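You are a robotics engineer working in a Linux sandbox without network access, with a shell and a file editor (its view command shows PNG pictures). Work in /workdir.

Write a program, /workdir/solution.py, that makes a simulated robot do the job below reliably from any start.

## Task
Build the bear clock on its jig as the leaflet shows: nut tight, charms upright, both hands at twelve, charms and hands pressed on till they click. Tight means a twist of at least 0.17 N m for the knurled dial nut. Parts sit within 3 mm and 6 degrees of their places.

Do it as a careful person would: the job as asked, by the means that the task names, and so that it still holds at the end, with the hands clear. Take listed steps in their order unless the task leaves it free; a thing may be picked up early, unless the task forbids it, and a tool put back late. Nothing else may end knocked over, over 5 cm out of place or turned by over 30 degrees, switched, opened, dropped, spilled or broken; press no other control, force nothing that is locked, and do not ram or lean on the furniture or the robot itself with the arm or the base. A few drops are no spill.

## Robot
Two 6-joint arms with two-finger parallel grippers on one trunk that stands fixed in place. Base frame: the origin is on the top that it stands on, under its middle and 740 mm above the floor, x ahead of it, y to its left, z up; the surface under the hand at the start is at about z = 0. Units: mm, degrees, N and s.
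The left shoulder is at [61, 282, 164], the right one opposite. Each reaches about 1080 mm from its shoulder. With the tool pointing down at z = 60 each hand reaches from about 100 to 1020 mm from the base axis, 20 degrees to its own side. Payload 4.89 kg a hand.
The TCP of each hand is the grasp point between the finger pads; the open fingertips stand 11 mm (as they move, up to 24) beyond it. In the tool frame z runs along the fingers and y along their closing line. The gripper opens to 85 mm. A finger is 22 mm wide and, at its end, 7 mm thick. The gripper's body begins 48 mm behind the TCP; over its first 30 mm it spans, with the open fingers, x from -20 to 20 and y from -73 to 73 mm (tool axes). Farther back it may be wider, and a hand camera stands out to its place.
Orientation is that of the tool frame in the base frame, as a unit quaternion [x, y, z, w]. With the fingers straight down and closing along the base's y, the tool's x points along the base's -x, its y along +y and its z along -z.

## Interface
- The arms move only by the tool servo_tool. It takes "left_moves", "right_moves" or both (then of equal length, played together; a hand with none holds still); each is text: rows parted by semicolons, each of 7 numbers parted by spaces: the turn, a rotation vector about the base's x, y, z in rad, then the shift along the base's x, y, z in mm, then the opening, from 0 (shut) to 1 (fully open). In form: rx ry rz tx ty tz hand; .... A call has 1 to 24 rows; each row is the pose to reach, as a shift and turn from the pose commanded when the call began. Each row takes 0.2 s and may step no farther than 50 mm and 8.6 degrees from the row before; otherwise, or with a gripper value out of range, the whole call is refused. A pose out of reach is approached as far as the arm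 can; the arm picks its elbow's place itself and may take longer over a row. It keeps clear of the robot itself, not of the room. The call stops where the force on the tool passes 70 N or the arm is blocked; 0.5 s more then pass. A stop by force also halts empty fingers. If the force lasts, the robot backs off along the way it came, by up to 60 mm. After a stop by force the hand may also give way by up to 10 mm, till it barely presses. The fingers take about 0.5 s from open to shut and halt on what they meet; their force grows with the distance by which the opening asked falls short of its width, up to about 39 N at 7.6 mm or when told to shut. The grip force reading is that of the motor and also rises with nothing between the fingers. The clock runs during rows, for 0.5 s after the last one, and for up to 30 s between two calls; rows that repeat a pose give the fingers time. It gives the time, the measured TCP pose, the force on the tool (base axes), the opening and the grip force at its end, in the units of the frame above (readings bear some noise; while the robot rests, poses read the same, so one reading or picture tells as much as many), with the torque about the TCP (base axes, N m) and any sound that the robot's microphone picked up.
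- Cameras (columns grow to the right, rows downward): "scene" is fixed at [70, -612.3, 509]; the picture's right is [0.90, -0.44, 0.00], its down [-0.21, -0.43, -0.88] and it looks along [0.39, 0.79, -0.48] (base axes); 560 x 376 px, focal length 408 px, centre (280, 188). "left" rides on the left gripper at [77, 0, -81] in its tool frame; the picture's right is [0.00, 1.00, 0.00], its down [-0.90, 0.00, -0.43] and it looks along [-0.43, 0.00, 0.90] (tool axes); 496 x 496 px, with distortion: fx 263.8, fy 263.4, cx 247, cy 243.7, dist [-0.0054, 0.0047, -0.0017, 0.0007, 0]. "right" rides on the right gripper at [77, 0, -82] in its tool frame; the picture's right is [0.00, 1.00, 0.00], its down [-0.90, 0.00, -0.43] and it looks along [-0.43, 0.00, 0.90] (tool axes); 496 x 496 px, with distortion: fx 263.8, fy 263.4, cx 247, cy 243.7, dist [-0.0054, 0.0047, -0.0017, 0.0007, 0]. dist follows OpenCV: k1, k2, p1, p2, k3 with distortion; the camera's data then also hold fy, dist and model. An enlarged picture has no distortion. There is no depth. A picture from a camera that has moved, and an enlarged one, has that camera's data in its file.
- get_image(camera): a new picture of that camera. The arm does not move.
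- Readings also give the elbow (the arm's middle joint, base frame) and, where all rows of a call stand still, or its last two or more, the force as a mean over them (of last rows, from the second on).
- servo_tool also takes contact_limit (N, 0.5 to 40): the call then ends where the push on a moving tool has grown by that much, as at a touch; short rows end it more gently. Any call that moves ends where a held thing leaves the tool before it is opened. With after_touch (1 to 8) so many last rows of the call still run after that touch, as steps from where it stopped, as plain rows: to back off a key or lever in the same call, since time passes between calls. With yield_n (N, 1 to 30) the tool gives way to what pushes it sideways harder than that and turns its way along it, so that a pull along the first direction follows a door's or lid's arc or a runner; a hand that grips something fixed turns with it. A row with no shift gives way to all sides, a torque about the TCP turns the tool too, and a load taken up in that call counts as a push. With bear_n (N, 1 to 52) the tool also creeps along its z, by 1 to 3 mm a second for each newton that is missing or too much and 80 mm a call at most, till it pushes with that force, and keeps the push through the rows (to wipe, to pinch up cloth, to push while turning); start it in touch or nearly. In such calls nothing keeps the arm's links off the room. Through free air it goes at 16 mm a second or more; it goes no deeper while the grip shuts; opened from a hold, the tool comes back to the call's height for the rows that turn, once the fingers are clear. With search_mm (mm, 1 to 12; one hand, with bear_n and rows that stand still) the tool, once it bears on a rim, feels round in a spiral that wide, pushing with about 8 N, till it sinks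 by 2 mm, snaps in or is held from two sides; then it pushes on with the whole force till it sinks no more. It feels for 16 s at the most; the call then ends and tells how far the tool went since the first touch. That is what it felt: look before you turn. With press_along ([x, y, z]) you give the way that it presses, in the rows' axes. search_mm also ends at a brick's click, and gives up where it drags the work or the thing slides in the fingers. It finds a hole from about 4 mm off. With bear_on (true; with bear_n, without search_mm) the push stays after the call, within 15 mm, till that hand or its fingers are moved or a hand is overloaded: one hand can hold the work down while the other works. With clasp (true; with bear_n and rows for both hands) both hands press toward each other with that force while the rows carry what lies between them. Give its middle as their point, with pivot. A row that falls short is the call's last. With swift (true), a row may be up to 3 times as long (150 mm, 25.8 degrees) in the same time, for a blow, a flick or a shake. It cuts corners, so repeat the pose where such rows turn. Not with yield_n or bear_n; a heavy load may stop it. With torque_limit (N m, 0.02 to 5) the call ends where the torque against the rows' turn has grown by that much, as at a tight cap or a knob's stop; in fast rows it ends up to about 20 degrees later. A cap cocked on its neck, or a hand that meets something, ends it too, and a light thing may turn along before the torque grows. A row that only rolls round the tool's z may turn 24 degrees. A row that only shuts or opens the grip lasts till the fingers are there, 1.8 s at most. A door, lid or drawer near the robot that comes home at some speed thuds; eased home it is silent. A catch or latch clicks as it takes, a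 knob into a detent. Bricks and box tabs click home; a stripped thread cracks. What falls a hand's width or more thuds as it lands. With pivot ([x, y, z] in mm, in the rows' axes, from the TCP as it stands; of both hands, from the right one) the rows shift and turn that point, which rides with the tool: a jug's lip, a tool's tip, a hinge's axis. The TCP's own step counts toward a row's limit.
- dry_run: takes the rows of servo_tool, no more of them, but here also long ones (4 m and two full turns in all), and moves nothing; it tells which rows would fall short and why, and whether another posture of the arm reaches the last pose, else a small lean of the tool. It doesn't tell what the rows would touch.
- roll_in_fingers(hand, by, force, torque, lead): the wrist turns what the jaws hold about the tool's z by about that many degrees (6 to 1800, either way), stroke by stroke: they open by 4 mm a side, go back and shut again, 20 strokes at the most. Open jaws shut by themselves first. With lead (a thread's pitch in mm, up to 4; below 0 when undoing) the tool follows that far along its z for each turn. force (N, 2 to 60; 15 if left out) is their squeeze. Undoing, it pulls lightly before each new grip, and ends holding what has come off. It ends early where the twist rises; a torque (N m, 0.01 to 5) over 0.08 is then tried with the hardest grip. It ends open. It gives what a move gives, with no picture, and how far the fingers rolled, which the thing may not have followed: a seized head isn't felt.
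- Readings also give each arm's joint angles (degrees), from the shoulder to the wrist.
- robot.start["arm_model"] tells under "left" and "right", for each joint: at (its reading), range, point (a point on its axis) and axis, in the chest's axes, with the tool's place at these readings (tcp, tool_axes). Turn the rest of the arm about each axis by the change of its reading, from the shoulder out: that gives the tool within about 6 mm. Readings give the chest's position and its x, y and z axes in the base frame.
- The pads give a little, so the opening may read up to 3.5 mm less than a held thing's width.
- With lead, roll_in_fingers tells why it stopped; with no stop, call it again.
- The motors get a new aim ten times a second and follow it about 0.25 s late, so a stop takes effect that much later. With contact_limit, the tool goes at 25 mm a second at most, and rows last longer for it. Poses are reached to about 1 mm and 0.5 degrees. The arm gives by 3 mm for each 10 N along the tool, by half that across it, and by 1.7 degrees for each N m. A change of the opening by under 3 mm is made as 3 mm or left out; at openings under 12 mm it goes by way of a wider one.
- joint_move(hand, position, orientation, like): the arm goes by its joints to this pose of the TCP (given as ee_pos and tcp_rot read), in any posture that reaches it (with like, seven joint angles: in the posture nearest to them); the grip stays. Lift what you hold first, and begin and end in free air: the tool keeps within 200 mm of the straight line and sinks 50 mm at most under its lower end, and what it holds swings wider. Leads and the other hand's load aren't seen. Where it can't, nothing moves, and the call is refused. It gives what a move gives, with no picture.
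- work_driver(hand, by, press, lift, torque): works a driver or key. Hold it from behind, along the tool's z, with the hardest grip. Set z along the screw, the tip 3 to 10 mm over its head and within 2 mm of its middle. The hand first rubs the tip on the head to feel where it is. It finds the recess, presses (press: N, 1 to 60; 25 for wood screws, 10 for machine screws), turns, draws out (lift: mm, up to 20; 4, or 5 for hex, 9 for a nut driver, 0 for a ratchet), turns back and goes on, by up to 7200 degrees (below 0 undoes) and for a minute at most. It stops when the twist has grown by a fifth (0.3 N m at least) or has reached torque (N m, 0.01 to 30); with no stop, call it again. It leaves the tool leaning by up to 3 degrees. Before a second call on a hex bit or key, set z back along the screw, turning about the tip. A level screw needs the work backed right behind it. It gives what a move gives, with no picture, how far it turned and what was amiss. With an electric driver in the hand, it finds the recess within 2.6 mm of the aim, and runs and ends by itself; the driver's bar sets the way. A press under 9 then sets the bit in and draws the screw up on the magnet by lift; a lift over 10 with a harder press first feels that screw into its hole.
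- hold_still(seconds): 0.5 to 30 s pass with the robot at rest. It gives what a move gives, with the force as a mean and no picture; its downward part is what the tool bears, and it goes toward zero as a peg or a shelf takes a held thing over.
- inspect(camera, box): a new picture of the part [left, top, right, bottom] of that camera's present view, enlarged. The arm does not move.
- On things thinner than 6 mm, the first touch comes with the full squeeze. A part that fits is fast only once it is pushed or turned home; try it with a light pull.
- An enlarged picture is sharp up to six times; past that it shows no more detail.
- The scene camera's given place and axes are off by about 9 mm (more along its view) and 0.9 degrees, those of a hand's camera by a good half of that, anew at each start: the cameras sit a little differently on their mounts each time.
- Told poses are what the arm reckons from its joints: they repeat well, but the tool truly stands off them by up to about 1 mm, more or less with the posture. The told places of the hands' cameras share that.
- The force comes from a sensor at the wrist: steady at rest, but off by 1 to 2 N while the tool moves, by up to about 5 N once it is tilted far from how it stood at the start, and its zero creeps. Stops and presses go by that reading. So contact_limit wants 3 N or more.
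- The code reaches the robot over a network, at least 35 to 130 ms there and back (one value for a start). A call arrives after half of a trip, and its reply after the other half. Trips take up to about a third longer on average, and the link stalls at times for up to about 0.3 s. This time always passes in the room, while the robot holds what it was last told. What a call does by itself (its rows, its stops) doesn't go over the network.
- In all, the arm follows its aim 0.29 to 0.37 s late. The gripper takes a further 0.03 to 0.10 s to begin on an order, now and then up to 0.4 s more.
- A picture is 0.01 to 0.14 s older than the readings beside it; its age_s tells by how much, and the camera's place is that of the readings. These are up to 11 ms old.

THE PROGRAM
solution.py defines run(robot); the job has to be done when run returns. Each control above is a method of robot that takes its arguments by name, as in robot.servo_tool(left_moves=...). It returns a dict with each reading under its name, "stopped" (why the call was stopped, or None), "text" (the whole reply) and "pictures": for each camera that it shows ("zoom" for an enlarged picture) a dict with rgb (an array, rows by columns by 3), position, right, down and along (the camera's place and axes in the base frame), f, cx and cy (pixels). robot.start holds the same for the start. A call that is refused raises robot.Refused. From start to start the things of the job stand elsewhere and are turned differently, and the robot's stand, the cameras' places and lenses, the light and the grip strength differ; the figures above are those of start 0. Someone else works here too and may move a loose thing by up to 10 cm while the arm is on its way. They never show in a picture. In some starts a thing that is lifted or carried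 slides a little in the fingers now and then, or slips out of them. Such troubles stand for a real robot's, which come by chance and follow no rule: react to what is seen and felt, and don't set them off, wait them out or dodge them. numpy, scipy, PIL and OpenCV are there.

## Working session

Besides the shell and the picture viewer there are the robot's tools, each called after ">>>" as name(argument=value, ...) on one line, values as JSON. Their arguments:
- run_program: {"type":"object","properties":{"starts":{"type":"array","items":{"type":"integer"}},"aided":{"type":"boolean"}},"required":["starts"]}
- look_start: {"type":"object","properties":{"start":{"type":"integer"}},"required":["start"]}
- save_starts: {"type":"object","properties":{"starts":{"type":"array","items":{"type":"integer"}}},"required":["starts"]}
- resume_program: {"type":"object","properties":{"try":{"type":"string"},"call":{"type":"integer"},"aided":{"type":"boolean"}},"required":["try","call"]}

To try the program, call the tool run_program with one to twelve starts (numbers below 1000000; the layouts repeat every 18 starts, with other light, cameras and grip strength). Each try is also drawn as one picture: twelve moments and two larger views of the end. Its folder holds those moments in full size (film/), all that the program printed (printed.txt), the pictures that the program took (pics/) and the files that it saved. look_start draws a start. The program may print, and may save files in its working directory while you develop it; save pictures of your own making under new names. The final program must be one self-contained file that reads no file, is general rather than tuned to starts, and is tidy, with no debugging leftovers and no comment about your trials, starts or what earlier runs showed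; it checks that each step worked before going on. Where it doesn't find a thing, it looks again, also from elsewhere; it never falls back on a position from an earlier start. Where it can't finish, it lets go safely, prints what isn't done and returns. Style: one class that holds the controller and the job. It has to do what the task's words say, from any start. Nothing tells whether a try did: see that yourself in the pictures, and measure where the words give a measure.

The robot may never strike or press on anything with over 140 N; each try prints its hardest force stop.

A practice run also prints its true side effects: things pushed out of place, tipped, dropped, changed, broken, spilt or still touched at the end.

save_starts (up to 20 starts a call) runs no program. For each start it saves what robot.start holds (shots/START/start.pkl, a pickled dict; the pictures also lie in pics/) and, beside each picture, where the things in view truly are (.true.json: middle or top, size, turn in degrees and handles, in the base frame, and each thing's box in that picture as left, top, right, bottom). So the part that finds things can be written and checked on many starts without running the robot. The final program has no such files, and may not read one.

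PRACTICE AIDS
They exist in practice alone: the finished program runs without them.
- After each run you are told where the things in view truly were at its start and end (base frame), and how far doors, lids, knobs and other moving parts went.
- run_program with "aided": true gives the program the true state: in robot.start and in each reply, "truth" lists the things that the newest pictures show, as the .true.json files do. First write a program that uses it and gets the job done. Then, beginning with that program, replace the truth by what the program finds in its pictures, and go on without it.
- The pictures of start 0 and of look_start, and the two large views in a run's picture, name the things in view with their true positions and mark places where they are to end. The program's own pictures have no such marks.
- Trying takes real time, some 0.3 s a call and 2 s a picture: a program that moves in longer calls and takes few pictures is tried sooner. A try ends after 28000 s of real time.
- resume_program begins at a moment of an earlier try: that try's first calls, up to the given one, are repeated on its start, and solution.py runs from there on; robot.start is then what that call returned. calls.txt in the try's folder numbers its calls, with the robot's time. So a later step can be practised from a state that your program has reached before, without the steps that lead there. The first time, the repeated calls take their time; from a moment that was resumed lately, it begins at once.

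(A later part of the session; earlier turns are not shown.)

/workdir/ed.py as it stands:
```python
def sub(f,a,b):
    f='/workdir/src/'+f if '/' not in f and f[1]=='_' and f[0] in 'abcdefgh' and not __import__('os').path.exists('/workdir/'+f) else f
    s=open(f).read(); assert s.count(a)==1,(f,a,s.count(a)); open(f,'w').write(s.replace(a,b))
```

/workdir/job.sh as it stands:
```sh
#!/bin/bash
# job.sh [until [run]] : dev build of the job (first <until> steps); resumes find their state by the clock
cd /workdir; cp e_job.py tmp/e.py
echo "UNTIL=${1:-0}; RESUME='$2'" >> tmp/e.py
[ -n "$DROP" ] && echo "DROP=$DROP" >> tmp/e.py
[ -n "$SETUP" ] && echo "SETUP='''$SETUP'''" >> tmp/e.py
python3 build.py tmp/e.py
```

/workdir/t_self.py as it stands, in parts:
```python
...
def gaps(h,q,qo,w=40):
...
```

```bash
cd /workdir && sed -n 150,260p src/g_grasp.py; echo ------; cat e_job.py; echo ------; cat src/j_job.py
```

```text
        self.note("standoff", merit, _show(pose), (pose - part.pose)[:3, 3])  #dev
        if merit < 0.4:
            pose = part.pose
            self.unconfirmed.append(pose[:3, 3])
            if (np.linalg.norm(self.unconfirmed - pose[:3, 3], axis=1) < 3).sum() < 2:
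                return False
        if not self.close_on(hand, pose @ grip.approach, grip.width, 4 if abs(grip.pitch) < 100 else 0.45 * grip.width):
            return False
        self.follow(hand, [shift(z=rise) @ pose @ grip.approach @ shift(z=-back)
                           for rise, back in ((4, 0), (12, 0), (12, 18), (12, STANDOFF))])
        self.load[hand] = spheres_at(apply(inverse(grip.pose), model.hull[::len(model.hull) // 24]), 3)
        return self.holding(hand)

    def take(self, part, seat):
        """Picks a part up. Returns the hand, the grip and whether it suits the seat.

        If that fails, it looks again and returns three times None.
        """
        hand, grip, straight = self.approach(part, self.grip_choices(part, seat))
        if hand is None:
            self.note("NO GRIP", part.kind, _show(part.pose))  #dev
            self.nudge(part)
        elif self.pick(hand, part, grip):
            return hand, grip, straight
        self.recover(self.active, part.kind, part.pose[:3, 3])
        return None, None, None

    def ways_out(self, start, bodies):
        """The level directions in which a part can slide from a point, those that lead to most room first."""
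        ways = lifted(ring(1, 24), 0)
        tracks = start + np.arange(0, NUDGE + 1, 10)[:, None, None] * ways
        below, above = (np.min([distance_to(body, tracks + [0, 0, rise]) for body in bodies[1:] + PEDESTALS], 0)
                        for rise in (0, 62))
        out = np.min([np.linalg.norm((tracks - shoulder)[..., :2], axis=2) for shoulder in SHOULDER.values()], 0)
        merit = np.minimum(below, 30) + np.minimum(above, 40) + np.minimum(out, 300)
        good = (below.min(0) > np.clip(below[0] - 2, 0, 16)) & (merit[-1] > merit[0] - 1)
        return ways[good][np.argsort(self.random.uniform(0, 8, 24)[good] - merit[-1, good])]

    def nudges(self, part):
        """Clear ways to move a part toward more room with the shut fingers, pushing it or dragging it by its top.

        Yields the hand, the tool's poses and whether it is a drag.
        """
        hull, middle = apply(part.pose, KINDS[part.kind].hull), apply(part.pose, KINDS[part.kind].middle) * [1, 1, 0]
        bodies, spheres, bottom, top = self.round_part(part), gripper_spheres(0), hull[:, 2].min(), hull[:, 2].max()
        tools = np.array([turn("z", bearing) @ turn("y", lean) @ turn("z", spin) @ DOWN @ shift(z=-fingertip(0))
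                          for lean, bearing, spin in product(range(8, 70, 12), range(0, 360, 20), range(0, 360, 45))])
        centres, hands = apply_each(tools, spheres[:, :3]), sorted(self.calibrated)
        touches = ((bottom + 3, False), (top - 7, False), (top - 7, True))
        untried = np.ones((len(hands), len(tools)), bool)
        for way, (height, drag) in product(self.ways_out(middle + [0, 0, bottom + 3], bodies), touches):
            lift = height - centres[:, spheres[:, 3] == 0, 2].min(1)
            low = centres[..., 2] - spheres[:, 3] + lift[:, None] < top
            behind = np.where(low, centres @ way + spheres[:, 3], -np.inf).max(1) - ((hull - middle) @ way).min() + 2
            starts, back = tools.copy(), np.full(len(tools), 3.0) if drag else behind
            starts[:, :3, 3] += middle + np.outer(lift, [0, 0, 1]) - np.outer(back, way)
            strokes = np.stack([starts @ shift(z=-STANDOFF), starts, shift(*way * NUDGE) @ starts], 1)
            clear = np.min([self.gripper_gaps(strokes[:, index], 0, bodies) for index in range(3)], 0) > 2
            gaps = np.zeros((len(hands), *strokes.shape[:2]))
            for side, hand in enumerate(hands):
                gaps[side, clear] = self.clearance(hand, joints_for(hand, strokes[clear]), bodies, 0).reshape(-1, 3)
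            gaps = gaps.min(2) * untried
            merit = np.where(gaps > 2, np.minimum(gaps, 8) - back / 2 + self.random.uniform(0, 3, gaps.shape), -np.inf)
            side, index = np.unravel_index(merit.argmax(), merit.shape)
            if gaps[side, index] > 2:
                yield hands[side], strokes[index], drag
                untried[side] &= tools[:, :3, 2] @ tools[index, :3, 2] < 0.98

    def nudge(self, part):
        """Moves a part that no grip reaches out of its corner."""
        for _, (hand, (standoff, start, end), drag) in zip(range(6), self.nudges(part)):
            self.note("NUDGE", hand, drag, _show(start @ DOWN), (end - start)[:3, 3])  #dev
            self.set_opening(hand, 2)
            over = shift(z=9 * drag)
            if self.travel(hand, over @ standoff) and self.attainable(hand, [start, between(start, end, 0.5)]):
                blocked = self.slide(hand, over @ start, step=4, rest=1, contact_limit=5)
                if drag and not blocked:
                    self.slide(hand, shift(z=-7) @ start, step=1, contact_limit=4)
                    self.note("touched", self.tool(hand)[:3, 3] - start[:3, 3], self.state[hand + "_ft_force"])  #dev
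                    end = shift(*(end - start)[:3, 3]) @ self.tool(hand)
                    self.slide(hand, end, step=3, bear_n=4, press_along=[0, 0, -1])
                    self.note("dragged", self.tool(hand)[:3, 3] - start[:3, 3], self.state[hand + "_ft_force"])  #dev
                elif not blocked:
                    self.slide(hand, end, step=4, contact_limit=6)
                self.slide(hand, self.tool(hand) @ shift(z=-STANDOFF), step=15)
                self.set_opening(hand, 25)
                return

    def measure_held(self, hand, kind, held):
        """How a part sits in the fingers, starting from how it is thought to; None if it cannot be told."""
        model = KINDS[kind]
        picture = self.photograph(hand, apply(self.tool(hand) @ held, model.centre), model.length[1] + 25)
        tool, pads = self.tool(hand), shift(z=fingertip(self.width(hand)) - 3)
        best = fit_part([picture], kind, tool @ held, (2, 2, 2, 0.03, 0.03, 5), tool)
        first = best[1]  #dev
        yaws = (0, -8, 8, -15, 15) if kind in POINTERS else [0]
        for x, z, pitch, yaw in product((0, -4, 4), (0, 4), (0, -15, 15), yaws):
            if best[1] < 0.7 or (x, z, pitch) == (0, 0, 0):
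                guess = tool @ shift(x, 0, z) @ pads @ turn("y", pitch) @ inverse(pads) @ held @ turn("z", yaw)
                pose, merit = fit_part([picture], kind, guess, (3, 3, 3, 0.5, 5, 10), tool)
                slid = np.linalg.norm(apply(pose - tool @ held, model.middle))
                best = max(best, (pose, merit - 0.04 - 0.012 * slid), key=lambda found: found[1])
        self.note("held", first, best[1], apply(inverse(tool) @ best[0], model.middle) - apply(held, model.middle), np.degrees(rotation_between(held, inverse(tool) @ best[0])))  #dev
        return inverse(tool) @ best[0] if best[1] > 0.35 else None

    def free_spots(self, seat):
        """Places on the bare table from which a hand can take a part to the seat, the best first."""
        hand = min(self.calibrated, key=lambda hand: self.awkwardness(hand, seat[:3, 3]) - 1.4 * (hand != self.active))
        spots = np.array([(x, self.jig[1, 3] - SIDE[self.main] * y, 0)
                          for x in range(180, 601, 20) for y in range(-60, 501, 20)], float)
        spots = spots[np.abs(np.linalg.norm(spots - SHOULDER[hand], axis=1) - 570) < 240]
------
def experiment(r):
    import glob
    now=r.start
    if now['clock']>0:
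        for f in sorted(glob.glob('/workdir/runs/*/log.txt'),reverse=True):
            hit=[l.split() for l in open(f) if '=====' in l and abs(float(l.split()[1])-now['clock'])<0.3]
            d=_os.path.dirname(f)
            if hit and (not RESUME or RESUME in d):
                st=_pk.load(open('%s/state_%s.pkl'%(d,hit[0][0]),'rb'))
                if np.abs(st.pop('where')-now[st['active']+'_ee_pos']).max()>1: continue
                r.start=dict(now,pictures=_pk.load(open(d+'/rec.pkl','rb'))['start']['pictures']); b=ClockBuilder(r)
                vars(b).update(st); b.bench=_pk.load(open(d+'/bench.pkl','rb')); r.n=r.first=int(hit[0][0]); print('from',d,hit[0]); break
        else:
            d='/workdir/runs/'+RESUME; hit=[l.split() for l in open(d+'/log.txt') if '=====' in l and float(l.split()[1])<now['clock']][-1]
            st=_pk.load(open('%s/state_%s.pkl'%(d,hit[0]),'rb')); st.pop('where')
            r.start=dict(now,pictures=_pk.load(open(d+'/rec.pkl','rb'))['start']['pictures']); b=ClockBuilder(r)
            vars(b).update(st); b.bench=_pk.load(open(d+'/bench.pkl','rb')); b.opening={h:min(85.,now[h+'_gripper_width']) for h in SIDE}; print('mid-step from',d,hit)
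            b.active=min(SIDE,key=lambda h:-np.abs(b.joints(h)-PARKED).max()); b.hints[' '.join(hit[3:]).split(' at')[0]]=[Record(place=b.jig[:3,3]+[0,0,85],votes=1)]
        b.at_rest=False; b.room['mast']=MAST
        if 'clicks' not in st: b.clicks=sum(k in CLICKING for k,_ in b.mounted)
        exec(SETUP)
        if FLIP: b.nut_face=np.array([0,0,-1.])
        b.overviews={h:[np.full((64,64,3),np.exp([4.8+b.tint[h][0],4.8,4.8-b.tint[h][1]])-4,np.float32).repeat(40,0).repeat(40,1)] if h in b.tint else b.overviews[h] for h in SIDE}
    else: b=ClockBuilder(r); b.tag='survey'
    if UNTIL:
        every=list(b.steps()); b.steps=lambda: every[:UNTIL]
    if DROP: hook(b)
    b.build()
    print('done',len(b.done),'clock',b.state['clock'])
def hook(b):
    "practice only: lets go of a carried part at a random moment, to exercise the recovery"
    import random,collections
    rnd=random.Random(int(np.asarray(b.robot.start['pictures']['left']['rgb'],int).sum())); orig=b.follow; n=collections.Counter()
    def follow(hand,poses,**o):
        kind=b.tag.split(' at')[0]
        chance=b.holding(hand) and len(poses)>5 and not o and not n[b.tag]; n['c'+kind]+=chance
        if chance and rnd.random()<DROP.get(kind,DROP.get('*',0))*(n['cdial']**2 if kind=='dial' else 1):
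            n[b.tag]+=1; orig(hand,poses[:rnd.randrange(len(poses)//2 if n['cdial']==1 and kind=='dial' else 2,len(poses))]); b.note('TEST DROP',b.tool(hand)[:3,3])
            b.opening[hand]=min(85,b.width(hand)+14); orig(hand,[b.tool(hand)]*3); b.opening[hand]=0; orig(hand,[b.tool(hand)]*3)
            return 'dropped'
        return orig(hand,poses,**o)
    b.follow=follow
SETUP=''; DROP=None; RESUME=None; UNTIL=0; FLIP=0
------

    # ------------------------------------------------------------------------ the job

    def hemmed_in(self, place):
        """Whether the clock will be in the way of taking a part: on the jig, between it and an arm, or behind it."""
        offset = place - self.jig[:3, 3]
        near_arm = min(np.linalg.norm((place - shoulder)[:2]) for shoulder in SHOULDER.values()) < 240
        return np.linalg.norm(offset[:2]) < (170 if near_arm else 118) or SIDE[self.main] * offset[1] > 90

    def make_room(self):
        """Moves parts to free spots while they can still be reached."""
        for kind in ("nut", *CLICKING) * 2:
            for hint in [hint for hint in self.hints[kind] if self.hemmed_in(hint.place)]:
                part = self.identify(kind, hint)
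                self.note("MAKE ROOM", kind, hint.place, part is not None)  #dev
                hand, grip, _ = self.take(part, self.jig @ shift(z=DIAL_TOP)) if part else (None, None, None)
                if hand:
                    self.put_aside(hand, kind, inverse(grip.pose), self.jig)

    def mount_movement(self):
        self.fit("movement", shift(z=NEST_FLOOR))
        del self.hints["movement"]
        self.room["movement"] = []
        self.room["spindle"] = [column(self.jig, 6, 0, NEST_FLOOR + 53), solid(self.jig, 28, 28, 0, NEST_FLOOR + 16)]

    def mount_nut(self):
        """Sets the nut on the thread and runs it down till it is tight on the dial."""
        self.fit("nut", shift(z=THREAD))
        hand, proud, tight = self.active, THREAD, False
        for _ in range(10):
            height = DIAL_TOP + max(3.5, proud + 2.2) + fingertip(25)
            tool = planar(*self.dial[:2, 3], height, yaw_of(self.tool(hand) @ DOWN)) @ DOWN
            self.set_opening(hand, 38)
            self.slide(hand, tool, step=8, contact_limit=8)
            self.settle(hand, tool)
            reply = self.command("roll_in_fingers", hand=hand, by=-360 if tight else 720,
                                 force=15, torque=NUT_TORQUE, lead=1 - 2 * tight)
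            self.note("rolled", self.tool(hand)[:3, 3], reply.get("fingers rolled"), reply["stopped"])  #dev
            self.opening[hand] = self.width(hand)
            tight, proud = "torque asked" in str(reply["stopped"]) and not tight, proud - 2
            if tight:
                self.slide(hand, shift(z=STANDOFF) @ self.tool(hand), step=12)
                _, pose = self.inspect_seat(hand, "nut", np.eye(4))
                proud = THREAD if pose is None else pose[2, 3] - DIAL_TOP
                if proud < THREAD / 2:
                    self.note_mounted([("nut", np.eye(4))])
                    del self.hints["nut"]
                    return
        raise RuntimeError("the nut does not come tight")

    def note_mounted(self, parts):
        self.mounted, self.room["mounted"] = parts, []
        for kind, offset in parts:
            outline, _, top = KINDS[kind].layers[0]
            self.room["mounted"].append(column(self.dial @ offset, np.linalg.norm(outline, axis=1).max(), 0, top))

    def secure(self):
        """While a click is owing, as when a finger has popped a neighbour, goes over the charms, the nearest first."""
        parts, place = self.mounted, self.tool(self.active)
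        due = sum(kind in CLICKING for kind, _ in parts)
        for kind, offset in sorted(parts[:-1], key=lambda part: apart(self.dial @ part[1], place)[0]):
            if self.clicks < due and kind in CHARMS:
                self.note("SECURE", kind, self.clicks, due)  #dev
                self.note_mounted([part for part in parts if part[1] is not offset])
                self.heard, hold = "", self.hover(kind, self.dial @ offset)
                if hold and not self.retouch(kind, offset, *hold):
                    self.flaws.append("a %s has come loose" % kind)
                self.note_mounted(parts)
        self.clicks = due

    def mount_part(self, kind, offset):
        self.fit(kind, offset)
        self.note_mounted(self.mounted + [(kind, offset)])
        self.secure()

    def steps(self):
        yield "movement", self.mount_movement
        yield "dial", self.mount_dial
        yield "nut", self.mount_nut
        for first, kind in enumerate(CHARMS):
            for hour in range(first, 12, 3):
                yield "%s at %d" % (kind, hour or 12), partial(self.mount_part, kind, shift(*hour_mark(hour), -7.5))
        yield "hour hand", partial(self.mount_part, "hour hand", shift(z=11.7))
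        yield "minute hand", partial(self.mount_part, "minute hand", shift(z=21.5))

    def clear_away(self):
        """Lets go of whatever a hand still holds, and takes the hands away from the work."""
        hand = self.active
        if self.holding(hand):
            self.lower_till_borne(hand)
            self.let_go(hand)
            self.retreat(hand)
        self.park(hand)

    def build(self):
        """Does the job step by step and prints how it went."""
        steps = list(self.steps())
        if self.done: steps = steps[len(self.done):]  #dev
        try:
            if self.jig is None: self.survey()  #dev
            self.survey()  #final
            while steps:
                self.snap(steps[0][0]); self.tag = steps[0][0]  #dev
                steps[0][1]()
                self.done.append(steps[0][0])  #dev
                steps.pop(0)
            print("All steps are taken." if self.flaws else "The clock is built.")
        except Exception as trouble:
            if not isinstance(trouble, RuntimeError): print(_tb.format_exc()[-700:])  #dev
            print("Stopped, as %s. Not done: %s." % (trouble, ", ".join(name for name, _ in steps)))
        for flaw in self.flaws:
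            print("Not as the leaflet shows: %s." % flaw)
        try:
            self.clear_away()
        except Exception as trouble:
            print("The hand stays where it is, as %s." % trouble)


def run(robot):
    ClockBuilder(robot).build()
```

```bash
cd /workdir && cat dev.py; ls runs | tail -20; tail -30 solution.py
```

```text
# ---- development harness
import pickle as _pk, time as _tm, traceback as _tb, os as _os
np.set_printoptions(precision=2, suppress=True, linewidth=170)
class _Rec:
    def __init__(s, r):
        s.r = r; s.start = r.start; s.Refused = r.Refused; s.calls = []; s.n = s.first = 0; s.truth = r.start.get('truth')
    def __getattr__(s, name):
        def f(**k):
            s.n += 1
            try: rep = getattr(s.r, name)(**k)
            except s.Refused as e:
                s.calls.append((name, k, ('refused', str(e)))); raise
            lite = {a: b for a, b in rep.items() if a != 'pictures'}
            lite['pictures'] = {c: {a: (cv2.imencode('.png', np.asarray(b))[1] if a == 'rgb' else b) for a, b in p.items()} for c, p in (rep.get('pictures') or {}).items()}
            s.calls.append((name, k, lite)); return rep
        return f
def _note(self, *a):
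    with open('log.txt', 'a') as f: print('%4d %6.1f' % (self.robot.n, self.state['clock']), *[round(float(x), 2) if isinstance(x, (float, np.floating)) else x for x in a], file=f)
def _keep(self, p, target):
    p.tint = self.tint[p.hand]; p.call = self.robot.n; p.target = target; p.tag = getattr(self, 'tag', '')
    _PICS.append({k: v for k, v in vars(p).items() if k != 'rgb'})
def _snap(self, name):
    d = {k: v for k, v in vars(self).items() if k not in ('robot', 'state', 'overviews', 'bench', 'steps', 'follow', 'bring')}; d['where'] = self.tool(self.active)[:3, 3]
    if not _os.path.exists('bench.pkl'): _pk.dump([Record(**{k: (v.astype(np.float16) if k == 'colours' else v) for k, v in vars(p).items() if k not in ('smooth', 'fields', 'rgb')}) for p in self.bench], open('bench.pkl', 'wb'))
    _pk.dump(d, open('state_%d.pkl' % self.robot.n, 'wb')); self.note('=====', name)
_PICS = []
FIRST_CALL = 0
ClockBuilder.note = _note; ClockBuilder.keep = _keep; ClockBuilder.snap = _snap
def _dump(r):
    st = {a: b for a, b in r.start.items()}
    _pk.dump(dict(start=st, calls=r.calls, pics=_PICS, first=r.first), open('rec.pkl', 'wb'))
def _show(T): return '(%.1f %.1f %.1f yaw %.1f tilt %.1f)' % (*T[:3, 3], yaw_of(T), tilt_of(T))
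def run(robot):
    r = _Rec(robot); t = _tm.process_time()
    try: experiment(r)
    except Exception:
        print(_tb.format_exc()[-900:])
    finally:
        _dump(r); print('cpu %.0f s' % (_tm.process_time() - t))
060_start181
060_start182
060_start184
060_start185
060_start186
061_start187
061_start188
061_start189
061_start190
061_start191
061_start192
061_start193
061_start194
061_start195
061_start196
061_start197
061_start201
062_start197
063_start197
064_start197
        if FLIP: b.nut_face=np.array([0,0,-1.])
        b.overviews={h:[np.full((64,64,3),np.exp([4.8+b.tint[h][0],4.8,4.8-b.tint[h][1]])-4,np.float32).repeat(40,0).repeat(40,1)] if h in b.tint else b.overviews[h] for h in SIDE}
    else: b=ClockBuilder(r); b.tag='survey'
    if UNTIL:
        every=list(b.steps()); b.steps=lambda: every[:UNTIL]
    if DROP: hook(b)
    b.build()
    print('done',len(b.done),'clock',b.state['clock'])
def hook(b):
    "practice only: lets go of a carried part at a random moment, to exercise the recovery"
    import random,collections
    rnd=random.Random(int(np.asarray(b.robot.start['pictures']['left']['rgb'],int).sum())); orig=b.follow; n=collections.Counter()
    def follow(hand,poses,**o):
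        kind=b.tag.split(' at')[0]
        chance=b.holding(hand) and len(poses)>5 and not o and not n[b.tag]; n['c'+kind]+=chance
        if chance and rnd.random()<DROP.get(kind,DROP.get('*',0))*(n['cdial']**2 if kind=='dial' else 1):
            n[b.tag]+=1; orig(hand,poses[:rnd.randrange(len(poses)//2 if n['cdial']==1 and kind=='dial' else 2,len(poses))]); b.note('TEST DROP',b.tool(hand)[:3,3])
            b.opening[hand]=min(85,b.width(hand)+14); orig(hand,[b.tool(hand)]*3); b.opening[hand]=0; orig(hand,[b.tool(hand)]*3)
            return 'dropped'
        return orig(hand,poses,**o)
    b.follow=follow
SETUP=''; DROP=None; RESUME=None; UNTIL=0; FLIP=0
UNTIL=8; RESUME='061_start197'
SETUP='''b.hints["heart"]=[h for h in b.hints["heart"] if h.place[1]>320]; _l=b.locate; _n=[0]
def loc(k,b=b,_l=_l,_n=_n):
    _n[0]+=1
    if _n[0]>3: raise RuntimeError("enough")
    b.hints["heart"]=[h for h in b.hints["heart"] if h.place[0]<215 and h.place[1]>230 or h.votes>50]
    return _l(k)
b.locate=loc'''
```

```bash
cd /workdir && grep -n "def locate" -A48 src/f_parts.py; grep -n "def fit(" -A45 src/h_fit.py; cat runs/064_start197/log.txt | cut -c1-200 | head -20; cat runs/064_start197/printed.txt | tail -20; awk '$1>=370 && $1<=440' runs/061_start197/log.txt | cut -c1-180
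```

```text
130:    def locate(self, kind):
131-        """Finds a loose part of the kind, first any on the clock. Searches the bench again when the hints run out."""
132-        def promise(hint):
133-            distance = np.linalg.norm(hint.place - self.jig[:3, 3])
134-            return 25 * hint.votes - distance + 1e4 * (distance < 170 and hint.place[2] > DIAL_TOP)
135-
136-        for slant in (None, 34, 12, 45):
137-            if slant:
138-                self.gather_hints(self.overview(slant))
139-            tried = [np.full(3, np.inf)]
140-            while True:
141-                hints = [hint for hint in self.hints[kind] if np.linalg.norm(tried - hint.place, axis=1).min() > 20]
142-                if not hints:
143-                    break
144-                hint = max(hints, key=promise)
145-                tried.append(hint.place)
146-                part = self.identify(kind, hint)
147-                if part:
148-                    return part
149-        raise RuntimeError("no loose %s is to be seen" % kind)
197:    def fit(self, kind, offset):
198-        """Mounts a part. One that has clicked in but cannot be set straight is left so, and noted."""
199-        for _ in range(5):
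200-            hand, held = self.place(kind, offset)
201-            if held is not None and self.retouch(kind, offset, hand, held, self.opening[hand] - 6):
202-                return
203-            if self.clicked():
204-                self.flaws.append("a %s is askew" % kind)
205-                return
206-            self.recover(self.active, kind, self.seat_of(kind, offset)[:3, 3])
207-        raise RuntimeError("the %s does not sit right in its place" % kind)
mid-step from /workdir/runs/061_start197 ['380', '763.9', '=====', 'heart', 'at', '1']
Traceback (most recent call last):
  File "solution.py", line 2194, in build
    self.snap(steps[0][0]); self.tag = steps[0][0]  #dev
    ~~~~~~~~~^^^^^^^^^^^^^
  File "solution.py", line 2238, in _snap
    _pk.dump(d, open('state_%d.pkl' % self.robot.n, 'wb')); self.note('=====', name)
    ~~~~~~~~^^^^^^^^^^^^^^^^^^^^^^^^^^^^^^^^^^^^^^^^^^^^^^
_pickle.PicklingError: Can't pickle <function loc at 0x7f3a859a22a0>: import of module '<run_path>' failed

Stopped, as Can't pickle <function loc at 0x7f3a859a22a0>: import of module '<run_path>' failed. Not done: heart at 1.
done 7 clock 769.6
cpu 0 s
 375  759.8 pushed 22 [0.03 0.16 0.55] ['snap'] True
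 379  763.9 base 0.99 (306.5 358.8 71.6 yaw -88.2 tilt 0.0)
 380  763.9 seated bear 0.86 (-0.1 0.1 0.3 yaw 0.1 tilt 0.0)
 380  763.9 ===== heart at 1
 386  772.4 examined heart [259.94 208.34  10.42] 2 0.7 ('(261.2 198.8 3.7 yaw 78.3 tilt 34.7)', np.float64(0.1))
 386  772.4 grip right False cost 12.73 dir 180 pitch 20.0 own 1.75
 393  791.6 standoff 0.33 (260.8 199.5 3.6 yaw 78.3 tilt 34.7) [-0.43  0.68 -0.  ]
 393  791.6 RECOVER heart [261.2  198.84   3.58] None
 405  810.4 examined heart [181.45 335.78  11.05] 2 0.7 ('(189.4 333.4 1.0 yaw 32.4 tilt 30.1)', np.float64(-0.8))
 405  810.4 NO GRIP heart (189.4 333.4 1.8 yaw 32.4 tilt 30.1)
 405  810.4 NUDGE left (186.5 299.3 35.8 yaw -55.0 tilt 68.0) [-25.   43.3   0. ]
 415  848.5 RECOVER heart [189.43 333.38   1.85] None
 427  869.1 examined heart [291.86 113.69  25.47] 2 0.52 ('(285.2 113.8 6.7 yaw -84.1 tilt 7.5)', np.float64(-2.9))
 430  874.6 examined heart [287.95 113.94  26.56] 3 0.52 ('(286.0 112.2 6.9 yaw -83.3 tilt 0.0)', np.float64(-0.6))
 430  874.6 grip left True cost 1.34 dir -45 pitch 0.0 own 0.9
 435  883.1 standoff 0.89 (286.7 112.0 7.5 yaw -83.2 tilt 0.0) [ 0.75 -0.2   0.  ]
 437  886.5 down [ 0.13 -0.61 -0.01] False
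 438  887.9 shut 25.2 25.83cat: runs/064_start197/log.txt: No such file or directory
```

```bash
cd /workdir && python3 - <<'E'
from ed import sub
sub('/workdir/src/g_grasp.py','gaps = gaps.min(2) * untried','gaps = np.where(untried, gaps.min(2), 0)')
E
export SETUP='_l=ClockBuilder.locate; _n=[0]
def loc(self,k,_l=_l,_n=_n):
    _n[0]+=1
    if _n[0]>3: raise RuntimeError("enough")
    if _n[0]==1: self.hints["heart"]=[Record(place=np.array([181,336,10.]),votes=1)]
    self.hints["heart"]=[h for h in self.hints["heart"] if h.place[0]<240 and h.place[1]>230]
    return _l(self,k)
ClockBuilder.locate=loc'; ./job.sh 8 061_start197; tail -12 solution.py; python3 -c "import ast;ast.parse(open('solution.py').read())"
```

```text
2305 lines
        return orig(hand,poses,**o)
    b.follow=follow
SETUP=''; DROP=None; RESUME=None; UNTIL=0; FLIP=0
UNTIL=8; RESUME='061_start197'
SETUP='''_l=ClockBuilder.locate; _n=[0]
def loc(self,k,_l=_l,_n=_n):
    _n[0]+=1
    if _n[0]>3: raise RuntimeError("enough")
    if _n[0]==1: self.hints["heart"]=[Record(place=np.array([181,336,10.]),votes=1)]
    self.hints["heart"]=[h for h in self.hints["heart"] if h.place[0]<240 and h.place[1]>230]
    return _l(self,k)
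ClockBuilder.locate=loc'''
```

>>> resume_program(try="061_start197", call=380)

```text
start 197: the program ran to its end; ended at 929 s after 72 calls; force stops 0; side effects: none; picture: runs/065_start197/film.png
truly, at the start (base frame, mm): clock movement middle [480.0, 359.0, 27.0], turned -103.0 degrees; bear dial middle [306.0, 594.0, 65.0], turned -124.0 degrees; knurled dial nut middle [521.0, 132.0, 5.0], turned -49.0 degrees; pegged bear middle [340.0, 228.0, 9.0], turned 57.0 degrees; pegged bear middle [230.0, 113.0, 16.0], turned -85.0 degrees; pegged bear middle [102.0, 213.0, 9.0], turned -107.0 degrees; pegged bear middle [230.0, 1.0, 16.0], turned -84.0 degrees; pegged heart middle [554.0, -19.0, 9.0], turned -100.0 degrees; pegged heart middle [284.0, 113.0, 16.0], turned -84.0 degrees; pegged heart middle [186.0, 334.0, 10.0], turned 36.0 degrees; pegged heart middle [261.0, 204.0, 10.0], turned 75.0 degrees; pegged star middle [273.0, -84.0, 9.0], turned -63.0 degrees; pegged star middle [431.0, 257.0, 12.0], turned -25.0 degrees; pegged star middle [514.0, 46.0, 9.0], turned -9.0 degrees; pegged star middle [115.0, 138.0, 9.0], turned -146.0 degrees; hour hand middle [436.0, 127.0, 5.0], turned -116.0 degrees
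truly, at the end (base frame, mm): clock movement middle [316.0, 360.0, 73.0], turned -89.0 degrees; bear dial middle [309.0, 360.0, 67.0], turned -88.0 degrees; knurled dial nut middle [305.0, 360.0, 76.0], turned -150.0 degrees; pegged bear middle [393.0, 362.0, 73.0], turned -88.0 degrees; pegged bear middle [221.0, 357.0, 73.0], turned -89.0 degrees; pegged bear middle [309.0, 274.0, 73.0], turned -89.0 degrees; pegged bear middle [304.0, 446.0, 73.0], turned -88.0 degrees; pegged heart middle [554.0, -19.0, 9.0], turned -100.0 degrees; pegged heart middle [284.0, 113.0, 16.0], turned -84.0 degrees; pegged heart middle [521.0, 197.0, 9.0], turned 118.0 degrees; pegged heart middle [261.0, 204.0, 10.0], turned 75.0 degrees; pegged star middle [273.0, -84.0, 9.0], turned -63.0 degrees; pegged star middle [431.0, 257.0, 12.0], turned -25.0 degrees; pegged star middle [514.0, 46.0, 9.0], turned -9.0 degrees; pegged star middle [115.0, 138.0, 9.0], turned -146.0 degrees; hour hand middle [436.0, 127.0, 5.0], turned -116.0 degrees
mid-step from /workdir/runs/061_start197 ['380', '763.9', '=====', 'heart', 'at', '1']
Stopped, as enough. Not done: heart at 1.
done 7 clock 928.7
cpu 19 s
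```

```bash
cd /workdir && cut -c1-190 runs/065_start197/log.txt
```

```text
   0  764.3 ===== heart at 1
   8  783.5 examined heart [181.68 335.96  10.64] 2 0.71 ('(189.6 334.0 1.0 yaw 32.6 tilt 29.7)', np.float64(-0.8))
   8  783.5 NO GRIP heart (189.6 334.0 1.8 yaw 32.6 tilt 29.7)
   8  783.5 NUDGE left True (181.0 316.8 39.1 yaw 35.0 tilt 56.0) [-12.94 -48.3    0.  ]
  16  812.4 touched [ 0.04 -0.5   1.81] [-2.3, 2.1, 2.7]
  17  816.6 dragged [-12.96 -48.1   -1.69] [-1.5, 2.6, 1.5]
  19  819.5 RECOVER heart [189.6  334.04   1.8 ] None
  33  849.9 examined heart [181.07 336.    11.73] 2 0.72 ('(188.9 333.9 0.5 yaw 33.7 tilt 29.3)', np.float64(-1.3))
  33  849.9 grip right False cost 20.18 dir 156 pitch -30.0 own 9.55
  39  863.6 standoff 0.12 (188.7 334.4 1.8 yaw 32.6 tilt 29.3) [-0.16  0.57 -0.  ]
  39  863.6 RECOVER heart [188.87 333.87   1.79] None
  51  881.1 examined heart [179.13 334.02  11.81] 2 0.83 ('(188.6 332.7 0.9 yaw 34.2 tilt 28.7)', np.float64(-0.9))
  51  881.1 grip right False cost 20.15 dir 156 pitch -30.0 own 9.55
  57  894.5 standoff 0.25 (187.1 332.9 1.8 yaw 38.8 tilt 28.7) [-1.56  0.22 -0.  ]
  59  897.7 down [0.29 0.04 0.63] False
  60  899.1 shut 25.9 26.56
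  63  901.9 held 0.78 0.78 [ 1.58  1.24 -1.41] [-0.   -0.    0.92]
  66  913.9 set down [520.   198.84   0.  ] short 0 lean -30.0 drop 0.0
```

View /workdir/runs/065_start197/film.png

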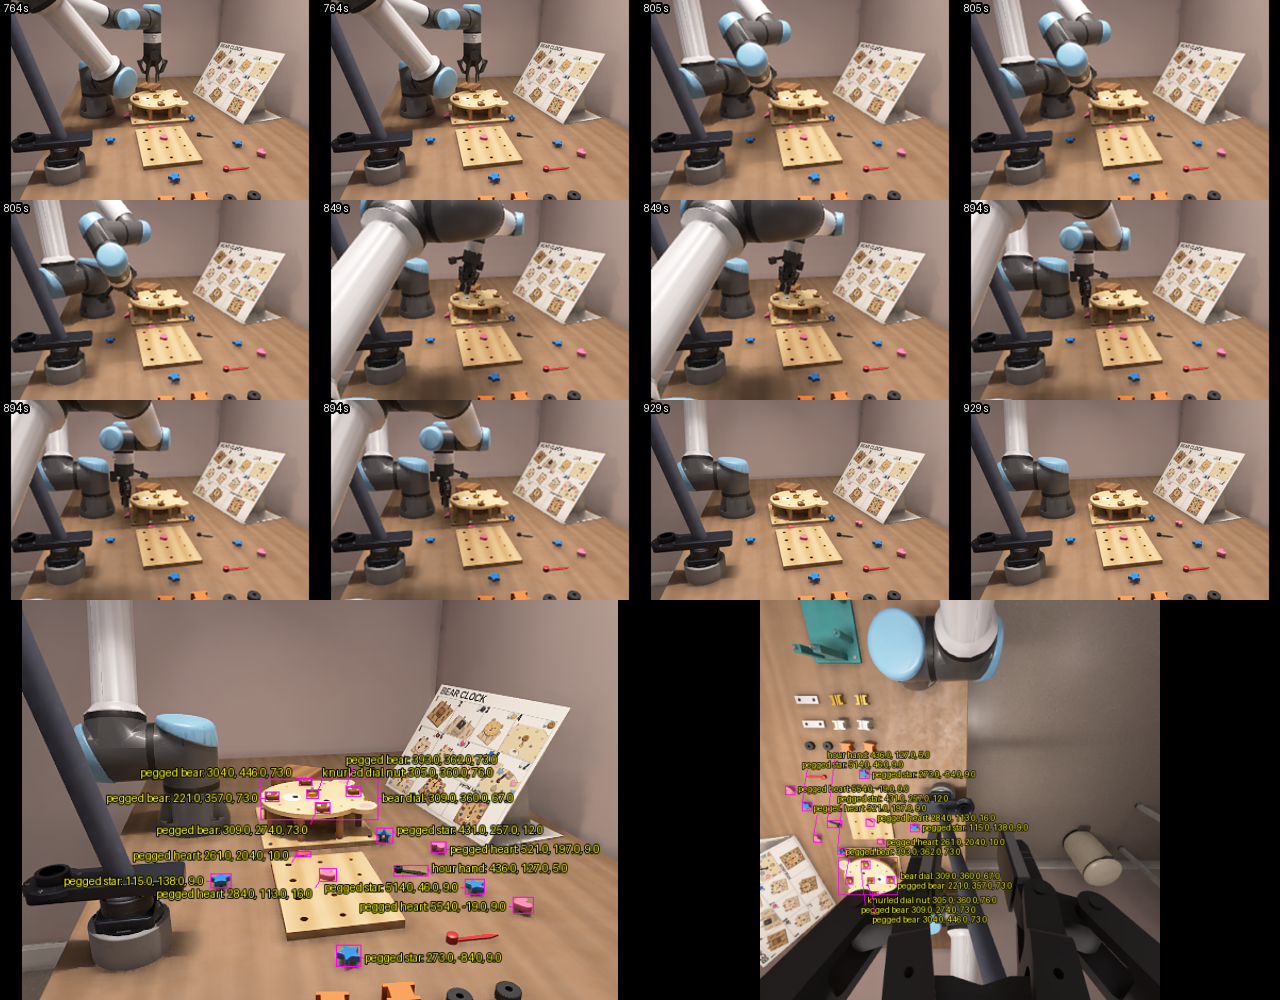

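```bash
cd /workdir && grep -H "NUDGE" runs/*/log.txt | cut -c1-170; echo; grep -n "def approach" -A45 src/g_grasp.py; grep -n "def grip_choices" -A50 src/g_grasp.py
```

```text
runs/030_start69/log.txt: 660 1202.4 NUDGE right (374.8 118.3 29.4 yaw -155.0 tilt 44.0) [ 48.3  -12.94   0.  ]
runs/030_start69/log.txt: 682 1241.4 NUDGE left (427.1 132.4 27.3 yaw 145.0 tilt 56.0) [ 12.94 -48.3    0.  ]
runs/030_start69/log.txt: 702 1279.3 NUDGE left (414.6 18.3 27.3 yaw -55.0 tilt 56.0) [12.94 48.3   0.  ]
runs/030_start69/log.txt: 720 1311.9 NUDGE left (415.8 19.0 25.5 yaw -100.0 tilt 56.0) [12.94 48.3   0.  ]
runs/030_start69/log.txt: 739 1346.4 NUDGE right (396.1 117.7 27.3 yaw 115.0 tilt 56.0) [ 43.3 -25.    0. ]
runs/030_start69/log.txt: 760 1389.3 NUDGE left (368.6 46.7 25.5 yaw -140.0 tilt 56.0) [43.3 25.   0. ]
runs/030_start69/log.txt: 784 1437.4 NUDGE left (383.4 30.9 25.5 yaw -140.0 tilt 56.0) [35.36 35.36  0.  ]
runs/030_start69/log.txt: 802 1471.1 NUDGE left (388.3 31.3 27.3 yaw 175.0 tilt 56.0) [35.36 35.36  0.  ]
runs/030_start69/log.txt: 821 1505.8 NUDGE left (471.7 120.9 25.5 yaw 80.0 tilt 56.0) [-43.3 -25.    0. ]
runs/030_start69/log.txt: 840 1542.0 NUDGE left (430.2 3.1 25.5 yaw -100.0 tilt 56.0) [12.94 48.3   0.  ]
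runs/030_start69/log.txt: 858 1574.0 NUDGE left (456.0 127.1 25.5 yaw 80.0 tilt 56.0) [  0. -50.   0.]
runs/030_start71/log.txt: 434  787.1 NUDGE left (171.7 354.6 34.0 yaw -120.0 tilt 68.0) [  0. -50.   0.]
runs/030_start71/log.txt: 456  839.5 NUDGE left (171.6 354.3 34.3 yaw -120.0 tilt 68.0) [  0. -50.   0.]
runs/030_start71/log.txt: 495  921.7 NUDGE left (171.0 354.0 33.8 yaw -120.0 tilt 68.0) [  0. -50.   0.]
runs/030_start71/log.txt: 517  975.2 NUDGE left (171.7 354.5 34.4 yaw -120.0 tilt 68.0) [  0. -50.   0.]
runs/030_start71/log.txt: 539 1027.2 NUDGE left (171.6 354.3 34.3 yaw -120.0 tilt 68.0) [  0. -50.   0.]
runs/030_start71/log.txt: 561 1080.1 NUDGE left (171.6 354.4 34.0 yaw -120.0 tilt 68.0) [  0. -50.   0.]
runs/030_start71/log.txt: 583 1132.4 NUDGE left (171.4 354.5 34.2 yaw -120.0 tilt 68.0) [  0. -50.   0.]
runs/030_start71/log.txt: 605 1184.3 NUDGE left (171.7 354.4 34.3 yaw -120.0 tilt 68.0) [  0. -50.   0.]
runs/030_start71/log.txt: 627 1235.9 NUDGE left (171.5 354.5 34.0 yaw -120.0 tilt 68.0) [  0. -50.   0.]
runs/030_start71/log.txt: 649 1287.5 NUDGE left (171.7 354.3 34.6 yaw -120.0 tilt 68.0) [  0. -50.   0.]
runs/030_start71/log.txt: 671 1339.2 NUDGE left (171.7 354.5 34.4 yaw -120.0 tilt 68.0) [  0. -50.   0.]
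runs/031_start71/log.txt: 583  991.9 NUDGE left (432.8 297.7 29.4 yaw 15.0 tilt 44.0) [ 12.94 -48.3    0.  ]
runs/043_start125/log.txt: 643 1118.9 NUDGE right (414.4 229.6 29.4 yaw -55.0 tilt 44.0) [35.36 35.36  0.  ]
runs/050_start112/log.txt:  85  133.6 NUDGE left (379.7 336.8 82.5 yaw -145.0 tilt 56.0) [  0. -50.   0.]
runs/050_start112/log.txt: 107  179.1 NUDGE left (383.9 323.4 82.5 yaw -145.0 tilt 56.0) [  0. -50.   0.]
runs/051_start122/log.txt:1085 1762.3 NUDGE left (459.0 61.4 27.3 yaw 125.0 tilt 56.0) [-12.94 -48.3    0.  ]
runs/051_start122/log.txt:1151 1868.3 NUDGE left (438.5 -53.1 25.5 yaw -80.0 tilt 56.0) [ 0. 50.  0.]
runs/061_start197/log.txt: 405  810.4 NUDGE left (186.5 299.3 35.8 yaw -55.0 tilt 68.0) [-25.   43.3   0. ]
runs/062_start197/log.txt: 518 1015.9 NUDGE right True (173.9 350.6 51.5 yaw 15.0 tilt 44.0) [-25.  -43.3   0. ]
runs/062_start197/log.txt: 549 1075.3 NUDGE right True (173.0 351.9 51.6 yaw 15.0 tilt 44.0) [-12.94 -48.3    0.  ]
runs/062_start197/log.txt: 573 1127.5 NUDGE right True (173.2 351.9 51.5 yaw 15.0 tilt 44.0) [-12.94 -48.3    0.  ]
runs/062_start197/log.txt: 597 1180.0 NUDGE right True (173.1 352.2 51.5 yaw 15.0 tilt 44.0) [-12.94 -48.3    0.  ]
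runs/062_start197/log.txt: 628 1240.0 NUDGE right True (173.1 352.1 51.5 yaw 15.0 tilt 44.0) [-12.94 -48.3    0.  ]
runs/062_start197/log.txt: 659 1300.4 NUDGE right True (173.1 352.1 51.5 yaw 15.0 tilt 44.0) [-12.94 -48.3    0.  ]
runs/062_start197/log.txt: 683 1352.3 NUDGE right True (173.9 351.9 51.5 yaw 15.0 tilt 44.0) [-25.  -43.3   0. ]
runs/062_start197/log.txt: 714 1411.7 NUDGE right True (173.0 353.0 51.5 yaw 15.0 tilt 44.0) [-12.94 -48.3    0.  ]
runs/062_start197/log.txt: 738 1465.5 NUDGE right True (173.1 353.0 51.5 yaw 15.0 tilt 44.0) [-12.94 -48.3    0.  ]
runs/062_start197/log.txt: 768 1524.5 NUDGE right True (173.0 352.9 51.5 yaw 15.0 tilt 44.0) [-12.94 -48.3    0.  ]
runs/062_start197/log.txt: 795 1595.2 NUDGE right True (173.8 352.8 51.5 yaw 15.0 tilt 44.0) [-25.  -43.3   0. ]
runs/062_start197/log.txt: 826 1654.5 NUDGE right True (173.0 353.5 51.5 yaw 15.0 tilt 44.0) [-12.94 -48.3    0.  ]
runs/063_start197/log.txt: 518 1015.7 NUDGE left True (171.1 345.3 46.3 yaw -165.0 tilt 68.0) [-25.  -43.3   0. ]
runs/063_start197/log.txt: 546 1090.8 NUDGE left True (170.3 345.9 46.3 yaw -165.0 tilt 68.0) [-12.94 -48.3    0.  ]
runs/063_start197/log.txt: 551 1114.0 NUDGE left True (171.0 345.6 46.3 yaw -165.0 tilt 68.0) [-25.  -43.3   0. ]
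runs/063_start197/log.txt: 573 1161.2 NUDGE left True (170.9 345.1 46.3 yaw -165.0 tilt 68.0) [-25.  -43.3   0. ]
runs/063_start197/log.txt: 579 1183.4 NUDGE left True (170.2 345.4 46.3 yaw -165.0 tilt 68.0) [-12.94 -48.3    0.  ]
runs/063_start197/log.txt: 582 1187.3 NUDGE left True (169.4 345.5 46.3 yaw -165.0 tilt 68.0) [  0. -50.   0.]
runs/063_start197/log.txt: 585 1191.3 NUDGE left True (171.6 344.6 46.3 yaw -165.0 tilt 68.0) [-35.36 -35.36   0.  ]
runs/063_start197/log.txt: 610 1241.8 NUDGE left True (170.3 345.8 46.3 yaw -165.0 tilt 68.0) [-12.94 -48.3    0.  ]
runs/063_start197/log.txt: 616 1268.8 NUDGE left True (171.0 345.5 46.3 yaw -165.0 tilt 68.0) [-25.  -43.3   0. ]
runs/063_start197/log.txt: 619 1272.5 NUDGE left True (169.5 345.9 46.3 yaw -165.0 tilt 68.0) [  0. -50.   0.]
runs/063_start197/log.txt: 622 1276.3 NUDGE left True (171.7 345.0 46.3 yaw -165.0 tilt 68.0) [-35.36 -35.36   0.  ]
runs/063_start197/log.txt: 647 1325.0 NUDGE left True (170.3 345.8 46.3 yaw -165.0 tilt 68.0) [-12.94 -48.3    0.  ]
runs/063_start197/log.txt: 653 1348.4 NUDGE left True (171.0 345.5 46.3 yaw -165.0 tilt 68.0) [-25.  -43.3   0. ]
runs/063_start197/log.txt: 656 1352.0 NUDGE left True (169.5 346.0 46.3 yaw -165.0 tilt 68.0) [  0. -50.   0.]
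runs/063_start197/log.txt: 659 1355.8 NUDGE left True (171.6 345.1 46.3 yaw -165.0 tilt 68.0) [-35.36 -35.36   0.  ]
runs/063_start197/log.txt: 684 1404.1 NUDGE left True (170.2 346.0 46.3 yaw -165.0 tilt 68.0) [-12.94 -48.3    0.  ]
runs/063_start197/log.txt: 690 1426.7 NUDGE left True (170.9 345.7 46.3 yaw -165.0 tilt 68.0) [-25.  -43.3   0. ]
runs/063_start197/log.txt: 712 1472.4 NUDGE left True (170.4 345.3 46.3 yaw -165.0 tilt 68.0) [-12.94 -48.3    0.  ]
runs/063_start197/log.txt: 740 1540.8 NUDGE left True (170.3 345.8 46.3 yaw -165.0 tilt 68.0) [-12.94 -48.3    0.  ]
runs/063_start197/log.txt: 746 1563.1 NUDGE left True (171.1 345.5 46.3 yaw -165.0 tilt 68.0) [-25.  -43.3   0. ]
runs/063_start197/log.txt: 771 1616.2 NUDGE left True (170.3 345.9 46.3 yaw -165.0 tilt 68.0) [-12.94 -48.3    0.  ]
runs/063_start197/log.txt: 777 1639.9 NUDGE left True (171.0 345.6 46.3 yaw -165.0 tilt 68.0) [-25.  -43.3   0. ]
runs/063_start197/log.txt: 780 1643.7 NUDGE left True (171.6 345.1 46.3 yaw -165.0 tilt 68.0) [-35.36 -35.36   0.  ]
runs/063_start197/log.txt: 805 1689.8 NUDGE left True (170.4 345.9 46.3 yaw -165.0 tilt 68.0) [-12.94 -48.3    0.  ]
runs/063_start197/log.txt: 811 1717.1 NUDGE left True (171.1 345.6 46.3 yaw -165.0 tilt 68.0) [-25.  -43.3   0. ]
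runs/063_start197/log.txt: 840 1776.7 NUDGE left True (170.2 345.8 46.3 yaw -165.0 tilt 68.0) [-12.94 -48.3    0.  ]
runs/063_start197/log.txt: 846 1798.6 NUDGE left True (170.9 345.5 46.3 yaw -165.0 tilt 68.0) [-25.  -43.3   0. ]
runs/063_start197/log.txt: 871 1851.1 NUDGE left True (170.2 346.0 46.3 yaw -165.0 tilt 68.0) [-12.94 -48.3    0.  ]
runs/063_start197/log.txt: 877 1874.6 NUDGE left True (171.0 345.7 46.3 yaw -165.0 tilt 68.0) [-25.  -43.3   0. ]
runs/065_start197/log.txt:   8  783.5 NUDGE left True (181.0 316.8 39.1 yaw 35.0 tilt 56.0) [-12.94 -48.3    0.  ]

98:    def approach(self, part, choices):
99-        """Goes to the stand-off of the first choice of grip that an arm gets to. Returns it, or three times None."""
100-        balked = []
101-        for hand, grip, straight in choices:
102-            standoff = part.pose @ grip.approach @ shift(z=-STANDOFF)
103-            if not any(hand == other and apart(standoff, pose)[1] < 25 for other, pose in balked):
104-                self.set_opening(hand, grip.width + PLAY)
105-                if (self.travel(hand, standoff, ["movement"] * (part.kind == "movement"))
106-                        and self.attainable(hand, [part.pose @ grip.approach])):
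107-                    return hand, grip, straight
108-                balked.append((hand, standoff))
109-            if len(balked) > 6:
110-                break
111-        return None, None, None
112-
113-    def holding(self, hand):
114-        return self.width(hand) > 6 and self.opening[hand] == 0
115-
116-    def let_go(self, hand, play=7.0):
117-        self.set_opening(hand, self.width(hand) + play)
118-        self.load[hand] = NO_LOAD
119-
120-    def lower_till_borne(self, hand):
121-        """Lowers what the hand holds till something bears it."""
122-        if self.holding(hand):
123-            now = self.tool(hand)
124-            self.slide(hand, shift(z=fingertip(0) - now[2, 3]) @ now, step=4, contact_limit=4)
125-
126-    def close_on(self, hand, goal, width, narrower=4.0):
127-        """Feels forward to a pose and shuts the fingers. Tells whether they hold something of about the width."""
128-        opening = self.opening[hand]
129-        self.slide(hand, goal @ shift(z=-20))
130-        self.slide(hand, goal, step=4, rest=1, contact_limit=6)
131-        self.note("down", (self.tool(hand) - goal)[:3, 3], self.state["stopped"] is not None)  #dev
132-        if apart(self.tool(hand), goal)[0] < 2.5:
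133-            self.set_opening(hand, 0)
134-            self.note("shut", self.width(hand), width)  #dev
135-            if -narrower < self.width(hand) - width < 4:
136-                return True
137-            self.set_opening(hand, opening)
138-        self.failed_grips.append(goal)
139-        self.slide(hand, goal @ shift(z=-STANDOFF), step=15)
140-        return False
141-
142-    def pick(self, hand, part, grip):
143-        """From the stand-off, checks that the part is still there and lifts it. Tells whether it is held.
54:    def grip_choices(self, part, seat):
55-        """Clear ways to take a part, the best first: (hand, grip, whether it can go straight to its seat)."""
56-        grips = [grip for grip in KINDS[part.kind].grips if (part.pose @ grip.pose)[2, 2] < -0.3]
57-        yield from self.clear_grips(part, seat, grips)
58-        for roll in (14, 26):
59-            rolled = [askew(grip, side * roll) for grip in grips if grip.plain for side in (1, -1)]
60-            yield from self.clear_grips(part, seat, rolled)
61-
62-    def clear_grips(self, part, seat, grips):
63-        local = np.array([grip.approach for grip in grips])
64-        widths, pitches, plain, costs = np.array([(grip.width, grip.pitch, grip.plain, grip.cost) for grip in grips]).T
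65-        tools, place = part.pose @ local, part.pose[:3, 3]
66-        bodies, cramped = self.round_part(part), np.zeros(len(grips))
67-        usable, direct = np.ones(len(grips), bool), (plain > 0) & (np.abs(pitches) <= 10 * (part.kind in CLICKING))
68-        for width in np.unique(widths.round()):
69-            group = widths.round() == width
70-            usable[group] = np.minimum(*(self.gripper_gaps(tools[group], width + extra, bodies)
71-                                         for extra in (0, PLAY))) > 0.9
72-            group &= usable & direct
73-            if group.any():
74-                direct[group] = self.gripper_gaps(seat @ local[group], width + 5, self.round_seat(part.kind)) > 0.9
75-            if group.any() and part.kind in CHARMS:
76-                gaps = self.gripper_gaps(seat @ local[group], width + 6, self.room["mounted"])
77-                cramped[group] = 10 * ramp(gaps, 4.5, 0)
78-        costs[usable] += self.grip_costs(part, tools[usable], widths[usable])
79-        costs += np.maximum(pitches / 25, -pitches / 12)
80-        choices = []
81-        for hand in self.calibrated:
82-            at_part, at_seat = joints_for(hand, tools)[:, 5], joints_for(hand, seat @ local)[:, 5]
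83-            fetching = costs + self.awkwardness(hand, place) + np.abs(at_part - self.joints(hand)[5]) / 300
84-            seating = (fetching + cramped + self.awkwardness(hand, seat[:3, 3]) + np.abs(at_seat - at_part) / 300
85-                       + np.abs(pitches) / 10)
86-            choices += [(fetching[index] + 7.5, index, hand, False)
87-                        for index in np.flatnonzero(usable & np.isfinite(fetching))]
88-            choices += [(seating[index] - part.relayed * 20, index, hand, True)
89-                        for index in np.flatnonzero(usable & direct & np.isfinite(seating))]
90-        for _, index, hand, straight in sorted(choices):
91-            tool, width = tools[index], widths[index]
92-            way = [tool, tool @ shift(z=-20), tool @ shift(z=-STANDOFF), shift(z=12) @ tool @ shift(z=-STANDOFF)]
93-            if (self.reachable(hand, way, width + PLAY, bodies)
94-                    and (not straight or self.can_seat(hand, part.kind, seat @ local[index], width, 0.7))):
95-                self.note("grip", hand, straight, "cost", _, "dir", round(yaw_of(local[index] @ DOWN)), "pitch", pitches[index], "own", grips[index].cost)  #dev
96-                yield hand, grips[index], straight
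97-
98-    def approach(self, part, choices):
99-        """Goes to the stand-off of the first choice of grip that an arm gets to. Returns it, or three times None."""
100-        balked = []
101-        for hand, grip, straight in choices:
102-            standoff = part.pose @ grip.approach @ shift(z=-STANDOFF)
103-            if not any(hand == other and apart(standoff, pose)[1] < 25 for other, pose in balked):
104-                self.set_opening(hand, grip.width + PLAY)
```

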